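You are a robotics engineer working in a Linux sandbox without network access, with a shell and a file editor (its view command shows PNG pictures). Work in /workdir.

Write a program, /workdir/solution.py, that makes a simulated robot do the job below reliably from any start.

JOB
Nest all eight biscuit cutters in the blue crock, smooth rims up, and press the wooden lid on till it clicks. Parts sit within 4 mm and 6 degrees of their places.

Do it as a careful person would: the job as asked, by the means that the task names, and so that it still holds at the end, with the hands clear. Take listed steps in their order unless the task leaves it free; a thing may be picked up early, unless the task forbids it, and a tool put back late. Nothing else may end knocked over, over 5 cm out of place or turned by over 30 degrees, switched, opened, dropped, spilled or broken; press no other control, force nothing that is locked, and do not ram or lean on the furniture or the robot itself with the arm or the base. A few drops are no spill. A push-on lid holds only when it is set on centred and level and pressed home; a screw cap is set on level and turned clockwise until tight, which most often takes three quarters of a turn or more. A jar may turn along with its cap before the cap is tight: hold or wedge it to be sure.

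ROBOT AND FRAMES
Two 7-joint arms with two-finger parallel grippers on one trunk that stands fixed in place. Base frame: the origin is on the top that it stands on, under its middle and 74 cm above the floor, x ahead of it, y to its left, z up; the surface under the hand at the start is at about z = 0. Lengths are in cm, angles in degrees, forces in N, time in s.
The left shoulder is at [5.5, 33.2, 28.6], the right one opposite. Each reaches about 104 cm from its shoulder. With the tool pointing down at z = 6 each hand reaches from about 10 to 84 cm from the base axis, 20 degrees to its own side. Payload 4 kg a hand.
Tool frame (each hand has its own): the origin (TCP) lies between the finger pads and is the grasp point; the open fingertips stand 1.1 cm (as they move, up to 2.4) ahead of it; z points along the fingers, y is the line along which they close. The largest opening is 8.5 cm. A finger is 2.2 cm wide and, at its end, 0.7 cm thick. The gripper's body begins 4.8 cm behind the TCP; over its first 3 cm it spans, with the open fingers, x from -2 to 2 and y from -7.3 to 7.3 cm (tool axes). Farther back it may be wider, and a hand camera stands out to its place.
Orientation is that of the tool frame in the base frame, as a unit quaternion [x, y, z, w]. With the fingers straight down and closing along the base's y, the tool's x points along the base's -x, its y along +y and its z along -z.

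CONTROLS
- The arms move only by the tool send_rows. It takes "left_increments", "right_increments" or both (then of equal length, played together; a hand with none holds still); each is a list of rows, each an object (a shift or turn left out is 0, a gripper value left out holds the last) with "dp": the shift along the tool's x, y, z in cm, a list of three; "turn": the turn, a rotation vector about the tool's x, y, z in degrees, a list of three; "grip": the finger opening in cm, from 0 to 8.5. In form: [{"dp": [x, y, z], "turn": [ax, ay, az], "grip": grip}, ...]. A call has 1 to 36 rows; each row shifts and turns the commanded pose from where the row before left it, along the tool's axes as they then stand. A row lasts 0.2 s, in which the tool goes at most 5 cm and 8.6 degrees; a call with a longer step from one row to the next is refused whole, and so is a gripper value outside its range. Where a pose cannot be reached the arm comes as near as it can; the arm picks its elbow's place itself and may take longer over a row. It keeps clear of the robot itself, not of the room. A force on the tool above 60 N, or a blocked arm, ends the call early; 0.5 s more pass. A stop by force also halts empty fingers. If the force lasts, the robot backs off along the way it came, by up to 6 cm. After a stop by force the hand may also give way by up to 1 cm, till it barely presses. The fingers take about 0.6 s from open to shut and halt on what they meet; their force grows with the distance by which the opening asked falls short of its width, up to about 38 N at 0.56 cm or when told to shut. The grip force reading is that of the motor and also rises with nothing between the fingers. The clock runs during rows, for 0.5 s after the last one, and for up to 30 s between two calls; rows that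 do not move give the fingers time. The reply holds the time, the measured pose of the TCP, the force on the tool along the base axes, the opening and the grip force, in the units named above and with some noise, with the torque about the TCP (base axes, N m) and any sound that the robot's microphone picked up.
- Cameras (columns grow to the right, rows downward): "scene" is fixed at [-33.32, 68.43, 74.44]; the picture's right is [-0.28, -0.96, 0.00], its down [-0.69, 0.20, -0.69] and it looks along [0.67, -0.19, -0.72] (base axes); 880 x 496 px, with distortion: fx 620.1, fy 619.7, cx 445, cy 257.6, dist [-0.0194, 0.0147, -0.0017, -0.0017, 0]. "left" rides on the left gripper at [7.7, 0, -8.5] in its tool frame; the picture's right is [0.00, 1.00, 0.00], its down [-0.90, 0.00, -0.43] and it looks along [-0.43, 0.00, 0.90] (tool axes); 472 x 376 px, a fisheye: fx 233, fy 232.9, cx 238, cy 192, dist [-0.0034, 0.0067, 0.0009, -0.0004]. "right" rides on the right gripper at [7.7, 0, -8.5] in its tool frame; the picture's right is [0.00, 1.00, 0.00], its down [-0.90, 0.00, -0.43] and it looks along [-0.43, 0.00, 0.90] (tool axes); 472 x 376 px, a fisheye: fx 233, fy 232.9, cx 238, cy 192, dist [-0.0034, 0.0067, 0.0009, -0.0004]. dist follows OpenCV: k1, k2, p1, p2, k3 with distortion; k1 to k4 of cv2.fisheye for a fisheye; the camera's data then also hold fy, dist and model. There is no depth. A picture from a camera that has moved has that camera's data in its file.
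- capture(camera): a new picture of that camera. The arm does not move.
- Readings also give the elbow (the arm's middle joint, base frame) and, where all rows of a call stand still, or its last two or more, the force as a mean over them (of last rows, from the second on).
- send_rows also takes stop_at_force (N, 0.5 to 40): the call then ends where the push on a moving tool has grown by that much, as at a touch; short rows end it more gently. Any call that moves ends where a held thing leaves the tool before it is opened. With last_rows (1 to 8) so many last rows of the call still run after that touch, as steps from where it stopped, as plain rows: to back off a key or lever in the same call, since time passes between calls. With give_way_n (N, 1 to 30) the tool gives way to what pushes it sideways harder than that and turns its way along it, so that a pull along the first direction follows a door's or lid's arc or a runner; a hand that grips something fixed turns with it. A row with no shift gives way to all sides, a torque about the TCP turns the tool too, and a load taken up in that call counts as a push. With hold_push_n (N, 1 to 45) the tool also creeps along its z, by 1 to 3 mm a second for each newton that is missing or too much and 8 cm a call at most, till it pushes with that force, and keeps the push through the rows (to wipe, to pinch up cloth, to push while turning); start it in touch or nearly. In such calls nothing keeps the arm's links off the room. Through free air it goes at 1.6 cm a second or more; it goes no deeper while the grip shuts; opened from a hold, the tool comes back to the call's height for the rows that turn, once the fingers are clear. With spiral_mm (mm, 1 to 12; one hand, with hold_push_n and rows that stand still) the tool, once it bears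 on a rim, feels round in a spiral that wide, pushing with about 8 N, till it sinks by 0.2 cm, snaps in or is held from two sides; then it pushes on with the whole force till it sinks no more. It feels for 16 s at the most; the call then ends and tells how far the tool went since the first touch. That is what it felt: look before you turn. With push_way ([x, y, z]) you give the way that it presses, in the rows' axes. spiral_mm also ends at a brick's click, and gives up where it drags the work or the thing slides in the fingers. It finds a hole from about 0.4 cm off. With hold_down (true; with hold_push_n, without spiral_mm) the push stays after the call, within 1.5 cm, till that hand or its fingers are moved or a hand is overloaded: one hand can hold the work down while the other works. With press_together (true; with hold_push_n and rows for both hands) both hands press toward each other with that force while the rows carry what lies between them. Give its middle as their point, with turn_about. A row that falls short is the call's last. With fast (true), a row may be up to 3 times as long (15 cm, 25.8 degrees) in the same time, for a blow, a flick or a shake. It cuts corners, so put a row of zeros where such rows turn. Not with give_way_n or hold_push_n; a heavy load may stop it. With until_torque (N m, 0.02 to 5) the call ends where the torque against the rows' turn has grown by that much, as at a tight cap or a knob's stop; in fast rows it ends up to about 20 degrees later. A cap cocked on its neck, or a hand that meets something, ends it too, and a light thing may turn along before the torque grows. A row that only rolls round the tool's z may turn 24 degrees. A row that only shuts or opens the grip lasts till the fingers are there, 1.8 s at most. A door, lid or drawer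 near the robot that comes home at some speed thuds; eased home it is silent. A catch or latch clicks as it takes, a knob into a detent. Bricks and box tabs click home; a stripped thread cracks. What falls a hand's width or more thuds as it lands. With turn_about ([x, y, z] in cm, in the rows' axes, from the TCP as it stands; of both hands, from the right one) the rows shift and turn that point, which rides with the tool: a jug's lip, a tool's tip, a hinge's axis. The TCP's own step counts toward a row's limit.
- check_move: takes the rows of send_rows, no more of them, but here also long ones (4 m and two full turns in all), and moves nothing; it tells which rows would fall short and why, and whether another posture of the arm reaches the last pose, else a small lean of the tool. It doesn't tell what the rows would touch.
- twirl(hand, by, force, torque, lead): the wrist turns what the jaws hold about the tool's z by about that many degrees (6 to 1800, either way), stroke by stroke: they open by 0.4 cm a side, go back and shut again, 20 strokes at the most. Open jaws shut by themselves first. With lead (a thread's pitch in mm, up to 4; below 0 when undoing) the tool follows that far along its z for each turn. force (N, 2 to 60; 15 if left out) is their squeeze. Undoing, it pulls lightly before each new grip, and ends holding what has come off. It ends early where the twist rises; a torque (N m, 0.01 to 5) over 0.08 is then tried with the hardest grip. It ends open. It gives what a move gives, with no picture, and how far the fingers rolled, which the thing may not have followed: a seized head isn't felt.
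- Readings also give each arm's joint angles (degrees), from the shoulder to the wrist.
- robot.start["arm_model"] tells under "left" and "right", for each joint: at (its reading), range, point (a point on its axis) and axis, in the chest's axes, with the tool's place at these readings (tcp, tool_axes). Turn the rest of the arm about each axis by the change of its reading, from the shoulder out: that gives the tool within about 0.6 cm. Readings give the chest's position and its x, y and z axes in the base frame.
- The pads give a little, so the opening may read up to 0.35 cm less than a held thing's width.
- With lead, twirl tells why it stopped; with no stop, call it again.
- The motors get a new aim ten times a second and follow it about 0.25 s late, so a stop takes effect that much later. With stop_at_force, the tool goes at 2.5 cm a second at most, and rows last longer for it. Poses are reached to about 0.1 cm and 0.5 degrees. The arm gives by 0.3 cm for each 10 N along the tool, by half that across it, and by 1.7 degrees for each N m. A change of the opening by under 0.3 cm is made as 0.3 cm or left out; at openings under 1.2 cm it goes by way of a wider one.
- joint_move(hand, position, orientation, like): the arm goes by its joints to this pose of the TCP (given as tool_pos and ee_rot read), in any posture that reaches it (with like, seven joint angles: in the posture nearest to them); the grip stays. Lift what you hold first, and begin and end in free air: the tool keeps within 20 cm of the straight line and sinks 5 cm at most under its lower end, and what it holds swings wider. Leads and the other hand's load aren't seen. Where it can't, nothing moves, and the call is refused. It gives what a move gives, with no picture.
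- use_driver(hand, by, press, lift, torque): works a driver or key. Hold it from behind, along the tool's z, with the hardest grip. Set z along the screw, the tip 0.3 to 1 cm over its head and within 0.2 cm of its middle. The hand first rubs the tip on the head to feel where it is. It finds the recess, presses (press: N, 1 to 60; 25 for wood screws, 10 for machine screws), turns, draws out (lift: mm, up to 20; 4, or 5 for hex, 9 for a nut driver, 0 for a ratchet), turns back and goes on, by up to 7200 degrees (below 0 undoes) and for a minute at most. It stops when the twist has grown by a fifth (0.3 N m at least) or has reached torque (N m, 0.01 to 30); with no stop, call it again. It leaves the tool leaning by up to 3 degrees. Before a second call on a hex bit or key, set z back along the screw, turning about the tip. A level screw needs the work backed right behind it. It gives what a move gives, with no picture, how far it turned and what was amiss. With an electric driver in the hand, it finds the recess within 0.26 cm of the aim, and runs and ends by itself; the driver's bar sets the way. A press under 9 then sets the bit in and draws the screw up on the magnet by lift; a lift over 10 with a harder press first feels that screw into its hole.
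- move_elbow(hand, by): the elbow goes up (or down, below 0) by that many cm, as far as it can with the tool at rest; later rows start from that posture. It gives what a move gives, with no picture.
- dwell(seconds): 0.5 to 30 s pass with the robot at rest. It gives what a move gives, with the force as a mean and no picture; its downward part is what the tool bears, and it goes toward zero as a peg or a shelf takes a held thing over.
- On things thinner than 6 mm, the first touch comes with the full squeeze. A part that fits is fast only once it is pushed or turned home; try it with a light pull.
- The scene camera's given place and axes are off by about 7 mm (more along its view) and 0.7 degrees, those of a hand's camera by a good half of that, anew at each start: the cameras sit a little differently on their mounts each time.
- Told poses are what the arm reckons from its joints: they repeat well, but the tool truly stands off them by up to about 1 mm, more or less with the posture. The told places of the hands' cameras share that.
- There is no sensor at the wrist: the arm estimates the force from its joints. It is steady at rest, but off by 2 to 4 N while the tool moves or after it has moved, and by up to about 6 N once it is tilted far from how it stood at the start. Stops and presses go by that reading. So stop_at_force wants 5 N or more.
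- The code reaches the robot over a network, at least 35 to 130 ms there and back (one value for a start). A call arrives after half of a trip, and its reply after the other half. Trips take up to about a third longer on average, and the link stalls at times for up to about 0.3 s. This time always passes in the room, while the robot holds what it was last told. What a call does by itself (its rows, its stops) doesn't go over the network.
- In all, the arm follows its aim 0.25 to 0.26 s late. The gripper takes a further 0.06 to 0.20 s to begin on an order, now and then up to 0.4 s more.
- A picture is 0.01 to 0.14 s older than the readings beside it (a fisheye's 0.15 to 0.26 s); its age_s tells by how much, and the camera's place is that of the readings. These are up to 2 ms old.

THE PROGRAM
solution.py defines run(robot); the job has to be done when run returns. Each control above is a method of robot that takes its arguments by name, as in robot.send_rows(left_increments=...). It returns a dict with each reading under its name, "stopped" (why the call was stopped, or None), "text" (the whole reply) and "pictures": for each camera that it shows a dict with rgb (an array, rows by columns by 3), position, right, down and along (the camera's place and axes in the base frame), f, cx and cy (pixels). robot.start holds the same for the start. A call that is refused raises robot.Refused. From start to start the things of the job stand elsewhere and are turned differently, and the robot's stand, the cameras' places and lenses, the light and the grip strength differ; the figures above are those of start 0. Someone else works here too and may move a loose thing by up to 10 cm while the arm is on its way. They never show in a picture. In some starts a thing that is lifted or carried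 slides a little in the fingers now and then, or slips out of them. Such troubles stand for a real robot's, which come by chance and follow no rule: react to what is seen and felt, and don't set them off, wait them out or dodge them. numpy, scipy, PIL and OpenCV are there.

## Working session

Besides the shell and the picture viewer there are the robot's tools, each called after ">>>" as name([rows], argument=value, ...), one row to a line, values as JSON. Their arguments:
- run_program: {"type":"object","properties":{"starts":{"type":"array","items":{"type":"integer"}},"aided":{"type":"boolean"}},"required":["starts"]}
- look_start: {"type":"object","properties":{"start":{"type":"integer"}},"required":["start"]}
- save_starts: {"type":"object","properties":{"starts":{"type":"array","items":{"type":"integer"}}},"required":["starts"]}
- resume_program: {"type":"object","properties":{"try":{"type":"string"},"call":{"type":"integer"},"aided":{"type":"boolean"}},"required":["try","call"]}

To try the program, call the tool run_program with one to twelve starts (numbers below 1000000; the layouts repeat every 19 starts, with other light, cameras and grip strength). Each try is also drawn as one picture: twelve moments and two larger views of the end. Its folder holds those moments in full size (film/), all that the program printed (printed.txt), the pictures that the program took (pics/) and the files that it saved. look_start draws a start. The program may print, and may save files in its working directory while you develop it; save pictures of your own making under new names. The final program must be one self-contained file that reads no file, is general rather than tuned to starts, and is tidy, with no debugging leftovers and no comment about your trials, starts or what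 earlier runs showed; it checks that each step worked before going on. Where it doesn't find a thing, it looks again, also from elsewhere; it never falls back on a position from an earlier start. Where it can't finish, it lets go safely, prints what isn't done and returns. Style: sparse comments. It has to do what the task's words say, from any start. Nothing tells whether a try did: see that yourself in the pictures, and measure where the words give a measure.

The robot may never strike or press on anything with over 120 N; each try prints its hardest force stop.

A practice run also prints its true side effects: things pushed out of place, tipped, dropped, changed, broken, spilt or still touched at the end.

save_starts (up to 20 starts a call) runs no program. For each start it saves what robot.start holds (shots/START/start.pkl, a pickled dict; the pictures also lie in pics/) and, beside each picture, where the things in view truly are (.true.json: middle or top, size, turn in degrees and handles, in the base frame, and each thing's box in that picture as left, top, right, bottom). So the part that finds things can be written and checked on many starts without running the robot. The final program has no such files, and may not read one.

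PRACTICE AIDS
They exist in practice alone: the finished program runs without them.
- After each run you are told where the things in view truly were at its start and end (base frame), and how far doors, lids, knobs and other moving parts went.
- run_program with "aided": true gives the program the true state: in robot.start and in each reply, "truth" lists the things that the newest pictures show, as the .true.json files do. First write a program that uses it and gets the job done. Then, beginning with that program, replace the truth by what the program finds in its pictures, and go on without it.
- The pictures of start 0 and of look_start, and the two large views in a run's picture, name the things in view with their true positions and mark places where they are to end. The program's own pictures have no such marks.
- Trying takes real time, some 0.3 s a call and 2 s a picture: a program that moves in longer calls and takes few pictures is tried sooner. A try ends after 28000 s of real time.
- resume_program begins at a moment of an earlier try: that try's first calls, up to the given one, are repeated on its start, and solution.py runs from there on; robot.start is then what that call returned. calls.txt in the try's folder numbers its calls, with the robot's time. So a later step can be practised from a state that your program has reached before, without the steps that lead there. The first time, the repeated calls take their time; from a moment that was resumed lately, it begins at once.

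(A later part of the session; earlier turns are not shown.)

>>> run_program(starts=[0,3,5,8], aided=true)

```text
start 0: the program ran to its end; ended at 539 s after 380 calls; force stops 0; side effects: none; picture: runs/016_start0/film.png
truly, at the start (base frame, cm): stoneware crock middle [35.1, 54.3, 2.2], turned 81.0 degrees; white biscuit cutter middle [49.0, 60.2, 1.6], turned 137.0 degrees; teal biscuit cutter middle [31.7, 70.2, 1.6], turned 90.0 degrees; green biscuit cutter middle [7.3, 42.8, 1.6], turned -176.0 degrees; yellow biscuit cutter middle [22.3, 64.1, 1.6], turned 107.0 degrees; orange biscuit cutter middle [22.2, 40.5, 1.6], turned 141.0 degrees; red biscuit cutter middle [7.1, 67.3, 1.6], turned 140.0 degrees; pink biscuit cutter middle [49.8, 40.0, 1.6], turned -14.0 degrees; purple biscuit cutter middle [25.3, 32.9, 1.6], turned -165.0 degrees; wooden lid middle [39.2, 33.3, 1.8], turned 161.0 degrees; gingerbread door gable middle [37.4, 16.2, 5.2], turned -90.0 degrees; gingerbread back gable middle [41.2, 16.2, 5.2], turned -90.0 degrees; slate platter middle [32.0, -6.0, 1.2], turned -90.0 degrees; gingerbread side wall middle [33.6, 16.2, 3.6], turned -90.0 degrees; gingerbread leaflet middle [58.4, -6.0, 13.3], turned -90.0 degrees; gingerbread side wall middle [29.8, 16.2, 3.6], turned -90.0 degrees
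truly, at the end (base frame, cm): stoneware crock middle [35.1, 54.3, 2.2], turned 81.0 degrees; wooden lid middle [35.1, 54.3, 5.4], turned 161.0 degrees; orange lollipop middle [29.8, -25.2, 3.4], turned -90.0 degrees; garden biscuit holder middle [35.5, -28.2, 1.2], turned -90.0 degrees; gingerbread roof panel middle [22.0, -28.2, 1.1], turned 0.0 degrees; gingerbread side wall middle [29.8, 16.2, 3.6], turned -90.0 degrees; gingerbread side wall middle [33.6, 16.2, 3.6], turned -90.0 degrees; gingerbread door gable middle [37.4, 16.2, 5.2], turned -90.0 degrees; gingerbread back gable middle [41.2, 16.2, 5.2], turned -90.0 degrees; wall biscuit holder middle [35.5, 16.2, 0.9], turned -90.0 degrees; gingerbread roof panel middle [22.0, 16.2, 1.1], turned 0.0 degrees; slate platter middle [32.0, -6.0, 1.2], turned -90.0 degrees; striped candy stick middle [19.0, -6.0, 1.2], turned 0.0 degrees; stick rest middle [19.0, -6.0, 0.6], turned -90.0 degrees; gingerbread leaflet middle [58.4, -6.0, 13.3], turned -90.0 degrees
27 PLAN {'teal': np.str_('crock'), 'pink': np.str_('lift'), 'yellow': np.str_('mid')}
60 DROPPED teal crock [ 37.  55.  10. 180.   6.] -> [36.2, 54.3, 5.8] 24 from crock 1.2
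60 Trying again: teal slipped out of the fingers
101 Trying again: green met a rim
159 DROPPED yellow mid [ 28.  60.  10. 202.  -8.] -> [26.8, 59.1, 1.6] 0 from crock 9.6
159 Trying again: yellow slipped out of the fingers
278 DROPPED pink lift [ 50.  40.  11. 248.  -1.] -> [49.7, 39.9, 1.6] 0 from crock 20.6
278 Trying again: pink slipped out of the fingers
380 All eight cutters are nested and the lid has clicked home.

start 3: the program ran to its end; ended at 610 s after 421 calls; force stops 0; side effects: none; picture: runs/016_start3/film.png
truly, at the start (base frame, cm): stoneware crock middle [35.1, 13.3, 2.2], turned -98.0 degrees; white biscuit cutter middle [58.8, 21.0, 1.6], turned 72.0 degrees; teal biscuit cutter middle [45.4, 28.3, 1.6], turned -99.0 degrees; green biscuit cutter middle [23.1, 3.5, 1.6], turned 173.0 degrees; yellow biscuit cutter middle [21.1, 22.6, 1.6], turned -123.0 degrees; orange biscuit cutter middle [31.0, -5.9, 1.6], turned 40.0 degrees; red biscuit cutter middle [21.6, 11.7, 1.6], turned 55.0 degrees; pink biscuit cutter middle [31.3, 39.9, 1.6], turned 100.0 degrees; purple biscuit cutter middle [42.2, -0.2, 1.6], turned -164.0 degrees; wooden lid middle [58.5, 3.2, 1.8], turned 45.0 degrees; gingerbread door gable middle [42.4, -18.8, 5.2], turned -90.0 degrees; gingerbread side wall middle [38.6, -18.8, 3.6], turned -90.0 degrees; gingerbread side wall middle [34.8, -18.8, 3.6], turned -90.0 degrees; gingerbread back gable middle [46.2, -18.8, 5.2], turned -90.0 degrees; wall biscuit holder middle [40.5, -18.8, 0.9], turned -90.0 degrees; gingerbread roof panel middle [27.0, -18.8, 1.1], turned 0.0 degrees
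truly, at the end (base frame, cm): stoneware crock middle [35.1, 13.4, 2.2], turned -98.0 degrees; white biscuit cutter middle [35.2, 13.3, 2.6], turned 73.0 degrees; teal biscuit cutter middle [35.2, 13.4, 2.6], turned -98.0 degrees; green biscuit cutter middle [35.2, 13.4, 2.6], turned 173.0 degrees; yellow biscuit cutter middle [35.2, 13.3, 2.6], turned -118.0 degrees; orange biscuit cutter middle [35.1, 13.3, 2.6], turned 39.0 degrees; red biscuit cutter middle [35.1, 13.3, 2.6], turned 51.0 degrees; pink biscuit cutter middle [35.0, 13.3, 2.6], turned 115.0 degrees; purple biscuit cutter middle [35.0, 13.3, 2.6], turned -163.0 degrees; wooden lid middle [35.1, 13.4, 5.4], turned 64.0 degrees; gingerbread door gable middle [42.4, -18.8, 5.2], turned -90.0 degrees; gingerbread side wall middle [38.6, -18.8, 3.6], turned -90.0 degrees; gingerbread back gable middle [46.2, -18.8, 5.2], turned -90.0 degrees; gingerbread side wall middle [34.8, -18.8, 3.6], turned -90.0 degrees; wall biscuit holder middle [40.5, -18.8, 0.9], turned -90.0 degrees; gingerbread roof panel middle [27.0, -18.8, 1.1], turned 0.0 degrees
30 PLAN {'red': np.str_('lift'), 'yellow': np.str_('mid'), 'lid': np.str_('crock')}
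54 Trying again: the fingers missed teal
135 DROPPED yellow mid [ 28.  18.  10. 248. -12.] -> [28.1, 19.0, 1.6] 0 from crock 9.0
135 Trying again: yellow slipped out of the fingers
225 DROPPED red lift [ 22.  12.  11. 375.  -5.] -> [23.2, 13.1, 1.6] 0 from crock 11.6
225 Trying again: red slipped out of the fingers
348 DROPPED lid crock [ 35.  17.  11. 285.  12.] -> [34.9, 19.8, 4.5] 35 from crock 6.6
348 Trying again: lid slipped out of the fingers
421 All eight cutters are nested and the lid has clicked home.

start 5: the program ran to its end; ended at 672 s after 444 calls; force stops 0; side effects: none; picture: runs/016_start5/film.png
truly, at the start (base frame, cm): stoneware crock middle [36.2, 20.3, 2.2], turned -98.0 degrees; white biscuit cutter middle [50.0, 14.2, 1.6], turned 99.0 degrees; teal biscuit cutter middle [19.6, 40.4, 1.6], turned 143.0 degrees; green biscuit cutter middle [25.1, 19.7, 1.6], turned -1.0 degrees; yellow biscuit cutter middle [47.8, 28.0, 1.6], turned 91.0 degrees; orange biscuit cutter middle [31.9, 5.3, 1.6], turned 30.0 degrees; red biscuit cutter middle [26.1, -4.7, 1.6], turned 36.0 degrees; pink biscuit cutter middle [32.6, 32.4, 1.6], turned -27.0 degrees; purple biscuit cutter middle [19.0, 31.8, 1.6], turned -33.0 degrees; wooden lid middle [47.5, -1.5, 1.8], turned 20.0 degrees; gingerbread door gable middle [42.4, -18.8, 5.2], turned -90.0 degrees; gingerbread side wall middle [38.6, -18.8, 3.6], turned -90.0 degrees; gingerbread side wall middle [34.8, -18.8, 3.6], turned -90.0 degrees; gingerbread back gable middle [46.2, -18.8, 5.2], turned -90.0 degrees; wall biscuit holder middle [40.5, -18.8, 0.9], turned -90.0 degrees; gingerbread roof panel middle [27.0, -18.8, 1.1], turned 0.0 degrees
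truly, at the end (base frame, cm): stoneware crock middle [36.2, 20.4, 2.2], turned -98.0 degrees; white biscuit cutter middle [36.1, 20.4, 2.6], turned 100.0 degrees; teal biscuit cutter middle [36.1, 20.3, 2.6], turned 143.0 degrees; green biscuit cutter middle [36.1, 20.2, 2.6], turned -2.0 degrees; yellow biscuit cutter middle [36.1, 20.3, 2.6], turned 92.0 degrees; orange biscuit cutter middle [36.2, 20.4, 2.6], turned 57.0 degrees; red biscuit cutter middle [36.2, 20.4, 2.6], turned 38.0 degrees; pink biscuit cutter middle [36.2, 20.3, 2.6], turned -24.0 degrees; purple biscuit cutter middle [36.2, 20.3, 2.6], turned -28.0 degrees; wooden lid middle [36.2, 20.4, 5.4], turned 20.0 degrees
30 PLAN {'orange': np.str_('mid'), 'lid': np.str_('lift'), 'pink': np.str_('lift')}
153 DROPPED orange mid [ 35.  16.  10. 270.  -5.] -> [33.0, 7.8, 1.6] 180 from crock 12.8
153 Trying again: orange slipped out of the fingers
308 DROPPED pink lift [ 33.  32.  11. 255.   1.] -> [32.6, 32.6, 1.6] 0 from crock 12.9
308 Trying again: pink slipped out of the fingers
398 DROPPED lid lift [ 47.  -2.  11. 315.  -5.] -> [47.2, -1.2, 1.8] 0 from crock 24.1
398 Trying again: lid slipped out of the fingers
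444 All eight cutters are nested and the lid has clicked home.

start 8: the program ran to its end; ended at 676 s after 454 calls; force stops 0; side effects: none; picture: runs/016_start8/film.png
truly, at the start (base frame, cm): stoneware crock middle [35.5, 21.8, 2.2], turned -106.0 degrees; white biscuit cutter middle [51.9, 29.7, 1.6], turned -163.0 degrees; teal biscuit cutter middle [47.3, 42.1, 1.6], turned 62.0 degrees; green biscuit cutter middle [24.9, 5.4, 1.6], turned 39.0 degrees; yellow biscuit cutter middle [30.3, 35.0, 1.6], turned -40.0 degrees; orange biscuit cutter middle [39.4, 10.6, 1.6], turned -92.0 degrees; red biscuit cutter middle [31.1, 44.6, 1.6], turned 126.0 degrees; pink biscuit cutter middle [37.2, 52.0, 1.6], turned -175.0 degrees; purple biscuit cutter middle [22.5, 39.9, 1.6], turned 89.0 degrees; wooden lid middle [49.5, 16.5, 1.8], turned 177.0 degrees; gingerbread door gable middle [42.4, -8.8, 5.2], turned -90.0 degrees; gingerbread side wall middle [38.6, -8.8, 3.6], turned -90.0 degrees; gingerbread side wall middle [34.8, -8.8, 3.6], turned -90.0 degrees; gingerbread back gable middle [46.2, -8.8, 5.2], turned -90.0 degrees; wall biscuit holder middle [40.5, -8.8, 0.9], turned -90.0 degrees; gingerbread roof panel middle [27.0, -8.8, 1.1], turned 0.0 degrees
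truly, at the end (base frame, cm): stoneware crock middle [35.5, 21.8, 2.2], turned -106.0 degrees; white biscuit cutter middle [35.5, 21.7, 2.6], turned -171.0 degrees; teal biscuit cutter middle [35.4, 21.8, 2.6], turned 31.0 degrees; green biscuit cutter middle [35.4, 21.7, 2.6], turned -4.0 degrees; yellow biscuit cutter middle [35.3, 21.6, 2.6], turned -42.0 degrees; orange biscuit cutter middle [35.3, 21.5, 2.6], turned -93.0 degrees; purple biscuit cutter middle [35.3, 21.6, 2.6], turned 91.0 degrees; wooden lid middle [35.5, 21.8, 5.4], turned 177.0 degrees; gingerbread door gable middle [42.4, -8.8, 5.2], turned -90.0 degrees; gingerbread side wall middle [38.6, -8.8, 3.6], turned -90.0 degrees; gingerbread back gable middle [46.2, -8.8, 5.2], turned -90.0 degrees; gingerbread side wall middle [34.8, -8.8, 3.6], turned -90.0 degrees; wall biscuit holder middle [40.5, -8.8, 0.9], turned -90.0 degrees; gingerbread roof panel middle [27.0, -8.8, 1.1], turned 0.0 degrees
29 PLAN {'yellow': np.str_('mid'), 'green': np.str_('mid'), 'lid': np.str_('lift')}
90 DROPPED green mid [ 32.  16.  10. 150.   7.] -> [31.6, 12.1, 3.3] 90 from crock 10.4
90 Trying again: green slipped out of the fingers
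199 DROPPED yellow mid [ 25.  34.   9. 262.   0.] -> [24.7, 33.7, 1.6] 0 from crock 16.2
199 Trying again: yellow slipped out of the fingers
408 DROPPED lid lift [ 49.  17.  11. 262.  -4.] -> [49.8, 17.5, 1.8] 0 from crock 15.0
408 Trying again: lid slipped out of the fingers
454 All eight cutters are nested and the lid has clicked home.
```

```bash
cd /workdir; python3 ev.py 016 | cut -c1-200; sed -n '/^ 60 /,/^102 /p' runs/016_start0/dev.txt | cut -c1-230; echo; sed -n '/^ 44 /,/^ 62 /p' runs/016_start3/dev.txt | cut -c1-230
```

```text
== runs/016_start0 381
  slide 56 joint_move:line_up/travel/swing/joint_move teal [ 0.03 -0.01  0.03] tilt 6 w 7.45
  slide 57 send_rows:line_up/grip teal [-0.59  0.22  1.94] tilt 16 w 8.04
  slide 59 send_rows:line_up/grip teal [-1.01  0.2   0.08] tilt 24 w 0.0
  slide 93 joint_move:line_up/line_up/travel/swing/joint_move green [ 0.01  0.02 -0.41] tilt 1 w 6.59
  moved 95 96 send_rows:line_up/line_up/move teal [35.  54.3  5. ] [35.2 54.6  2.6] tilt 0 tcp [34.65 54.71  9.87]
  slide 103 joint_move:set_down/travel/swing/joint_move green [ 0.17 -0.06 -0.19] tilt 4 w 6.59
  slide 155 joint_move:line_up/travel/swing/joint_move yellow [ 0.02 -0.01  0.  ] tilt 8 w 5.83
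  slide 156 send_rows:line_up/grip yellow [-0.1   0.36  6.56] tilt 0 w 6.44
  slide 189 joint_move:line_up/line_up/travel/swing/joint_move yellow [-0.02  0.07 -0.  ] tilt 2 w 5.79
  slide 190 joint_move:line_up/line_up/travel/swing/joint_move yellow [-0.05 -0.   -0.58] tilt 0 w 5.79
  slide 275 send_rows:line_up/grip pink [0.14 0.01 6.5 ] tilt 0 w 4.01
== runs/016_start3 422
  moved 51 52 send_rows:pick/close_in/feel_down/move teal [45.4 28.3  1.6] [47.8 19.4  1.6] tilt 0 tcp [45.35 28.14  5.55]
  slide 131 joint_move:line_up/travel/swing/joint_move yellow [ 0.02 -0.01 -0.01] tilt 12 w 5.8
  slide 132 send_rows:line_up/grip yellow [2.49 0.   6.12] tilt 0 w 6.4
  slide 221 joint_move:line_up/travel/swing/joint_move red [0.01 0.02 0.03] tilt 5 w 4.24
  slide 222 send_rows:line_up/grip red [-1.1   0.82  6.46] tilt 0 w 4.84
  slide 343 joint_move:line_up/travel/swing/joint_move lid [-0.08 -0.01 -0.04] tilt 6 w 2.48
  slide 344 joint_move:line_up/travel/swing/joint_move lid [-0.01  0.01  0.04] tilt 12 w 2.48
  slide 345 send_rows:line_up/grip lid [1.54 0.85 4.18] tilt 35 w 3.12
  slide 369 joint_move:set_down/travel/swing/joint_move lid [-0.1   0.08  0.08] tilt 10 w 2.48
  slide 370 joint_move:set_down/travel/swing/joint_move lid [0.06 0.01 0.02] tilt 2 w 2.48
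  slide 373 send_rows:set_down/feel_down/move lid [-0.03  0.04 -0.02] tilt 0 w 2.48
== runs/016_start5 445
  slide 92 joint_move:line_up/line_up/travel/swing/joint_move green [ 0.01 -0.03 -0.05] tilt 4 w 6.62
  slide 93 joint_move:line_up/line_up/travel/swing/joint_move green [-0.01  0.03  0.09] tilt 0 w 6.62
  slide 149 joint_move:line_up/travel/swing/joint_move orange [ 0.05 -0.05 -0.01] tilt 5 w 4.96
  slide 150 send_rows:line_up/grip orange [-7.85 -1.97  7.2 ] tilt 180 w 5.59
  slide 176 joint_move:set_down/travel/swing/joint_move orange [-0.05 -0.01  0.04] tilt 167 w 4.96
  slide 177 joint_move:set_down/travel/swing/joint_move orange [ 0.01 -0.01 -0.02] tilt 147 w 4.96
  slide 178 joint_move:set_down/travel/swing/joint_move orange [ 0.02 -0.01 -0.  ] tilt 125 w 4.96
  slide 179 joint_move:set_down/travel/swing/joint_move orange [-0.02 -0.05  0.06] tilt 90 w 4.96
  slide 208 joint_move:set_down/travel/swing/joint_move orange [ 0.03 -0.08  0.04] tilt 82 w 5.03
  slide 209 joint_move:set_down/travel/swing/joint_move orange [ 0.08  0.06 -0.06] tilt 67 w 5.03
  slide 210 joint_move:set_down/travel/swing/joint_move orange [-0.   -0.05  0.07] tilt 46 w 5.03
  slide 211 joint_move:set_down/travel/swing/joint_move orange [-0.09  0.04 -0.09] tilt 24 w 5.03
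  slide 212 joint_move:set_down/travel/swing/joint_move orange [-0.03 -0.13  0.06] tilt 2 w 5.03
  slide 213 joint_move:set_down/travel/swing/joint_move orange [ 0.02 -0.01  0.01] tilt 0 w 5.03
  slide 305 send_rows:line_up/grip pink [ 0.06 -0.11  6.5 ] tilt 0 w 4.0
  slide 394 joint_move:line_up/travel/swing/joint_move lid [-0.02  0.05  0.02] tilt 5 w 2.48
  slide 395 send_rows:line_up/grip lid [1.15 0.01 6.49] tilt 0 w 3.03
== runs/016_start8 455
  moved 44 45 joint_move:pick/travel/swing/joint_move yellow [30.3 35.   1.6] [24.7 33.7  1.6] tilt 0 tcp [41.77 35.08  6.95]
  slide 86 joint_move:line_up/travel/swing/joint_move green [0.02 0.01 0.01] tilt 7 w 6.62
  slide 87 send_rows:line_up/grip green [0.93 3.02 4.96] tilt 90 w 7.24
  slide 127 joint_move:set_down/travel/swing/joint_move green [-0.01  0.   -0.05] tilt 82 w 6.59
  slide 128 joint_move:set_down/travel/swing/joint_move green [ 0.   -0.1   0.01] tilt 61 w 6.59
  slide 129 joint_move:set_down/travel/swing/joint_move green [-0.09  0.09  0.04] tilt 33 w 6.59
  slide 130 joint_move:set_down/travel/swing/joint_move green [ 0.06 -0.07 -0.02] tilt 0 w 6.59
  slide 196 send_rows:line_up/grip yellow [-0.1  -0.01  5.48] tilt 0 w 6.44
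  slide 322 joint_move:set_down/travel/swing/joint_move pink [ 0.02 -0.11 -0.02] tilt 6 w 3.46
  slide 323 joint_move:set_down/travel/swing/joint_move pink [-0.07  0.03  0.06] tilt 3 w 3.46
  slide 324 joint_move:set_down/travel/swing/joint_move pink [ 0.03  0.01 -0.04] tilt 0 w 3.46
  slide 404 joint_move:line_up/travel/swing/joint_move lid [0.03 0.02 0.02] tilt 4 w 2.48
  slide 405 send_rows:line_up/grip lid [1.75 0.26 6.29] tilt 0 w 3.02
```

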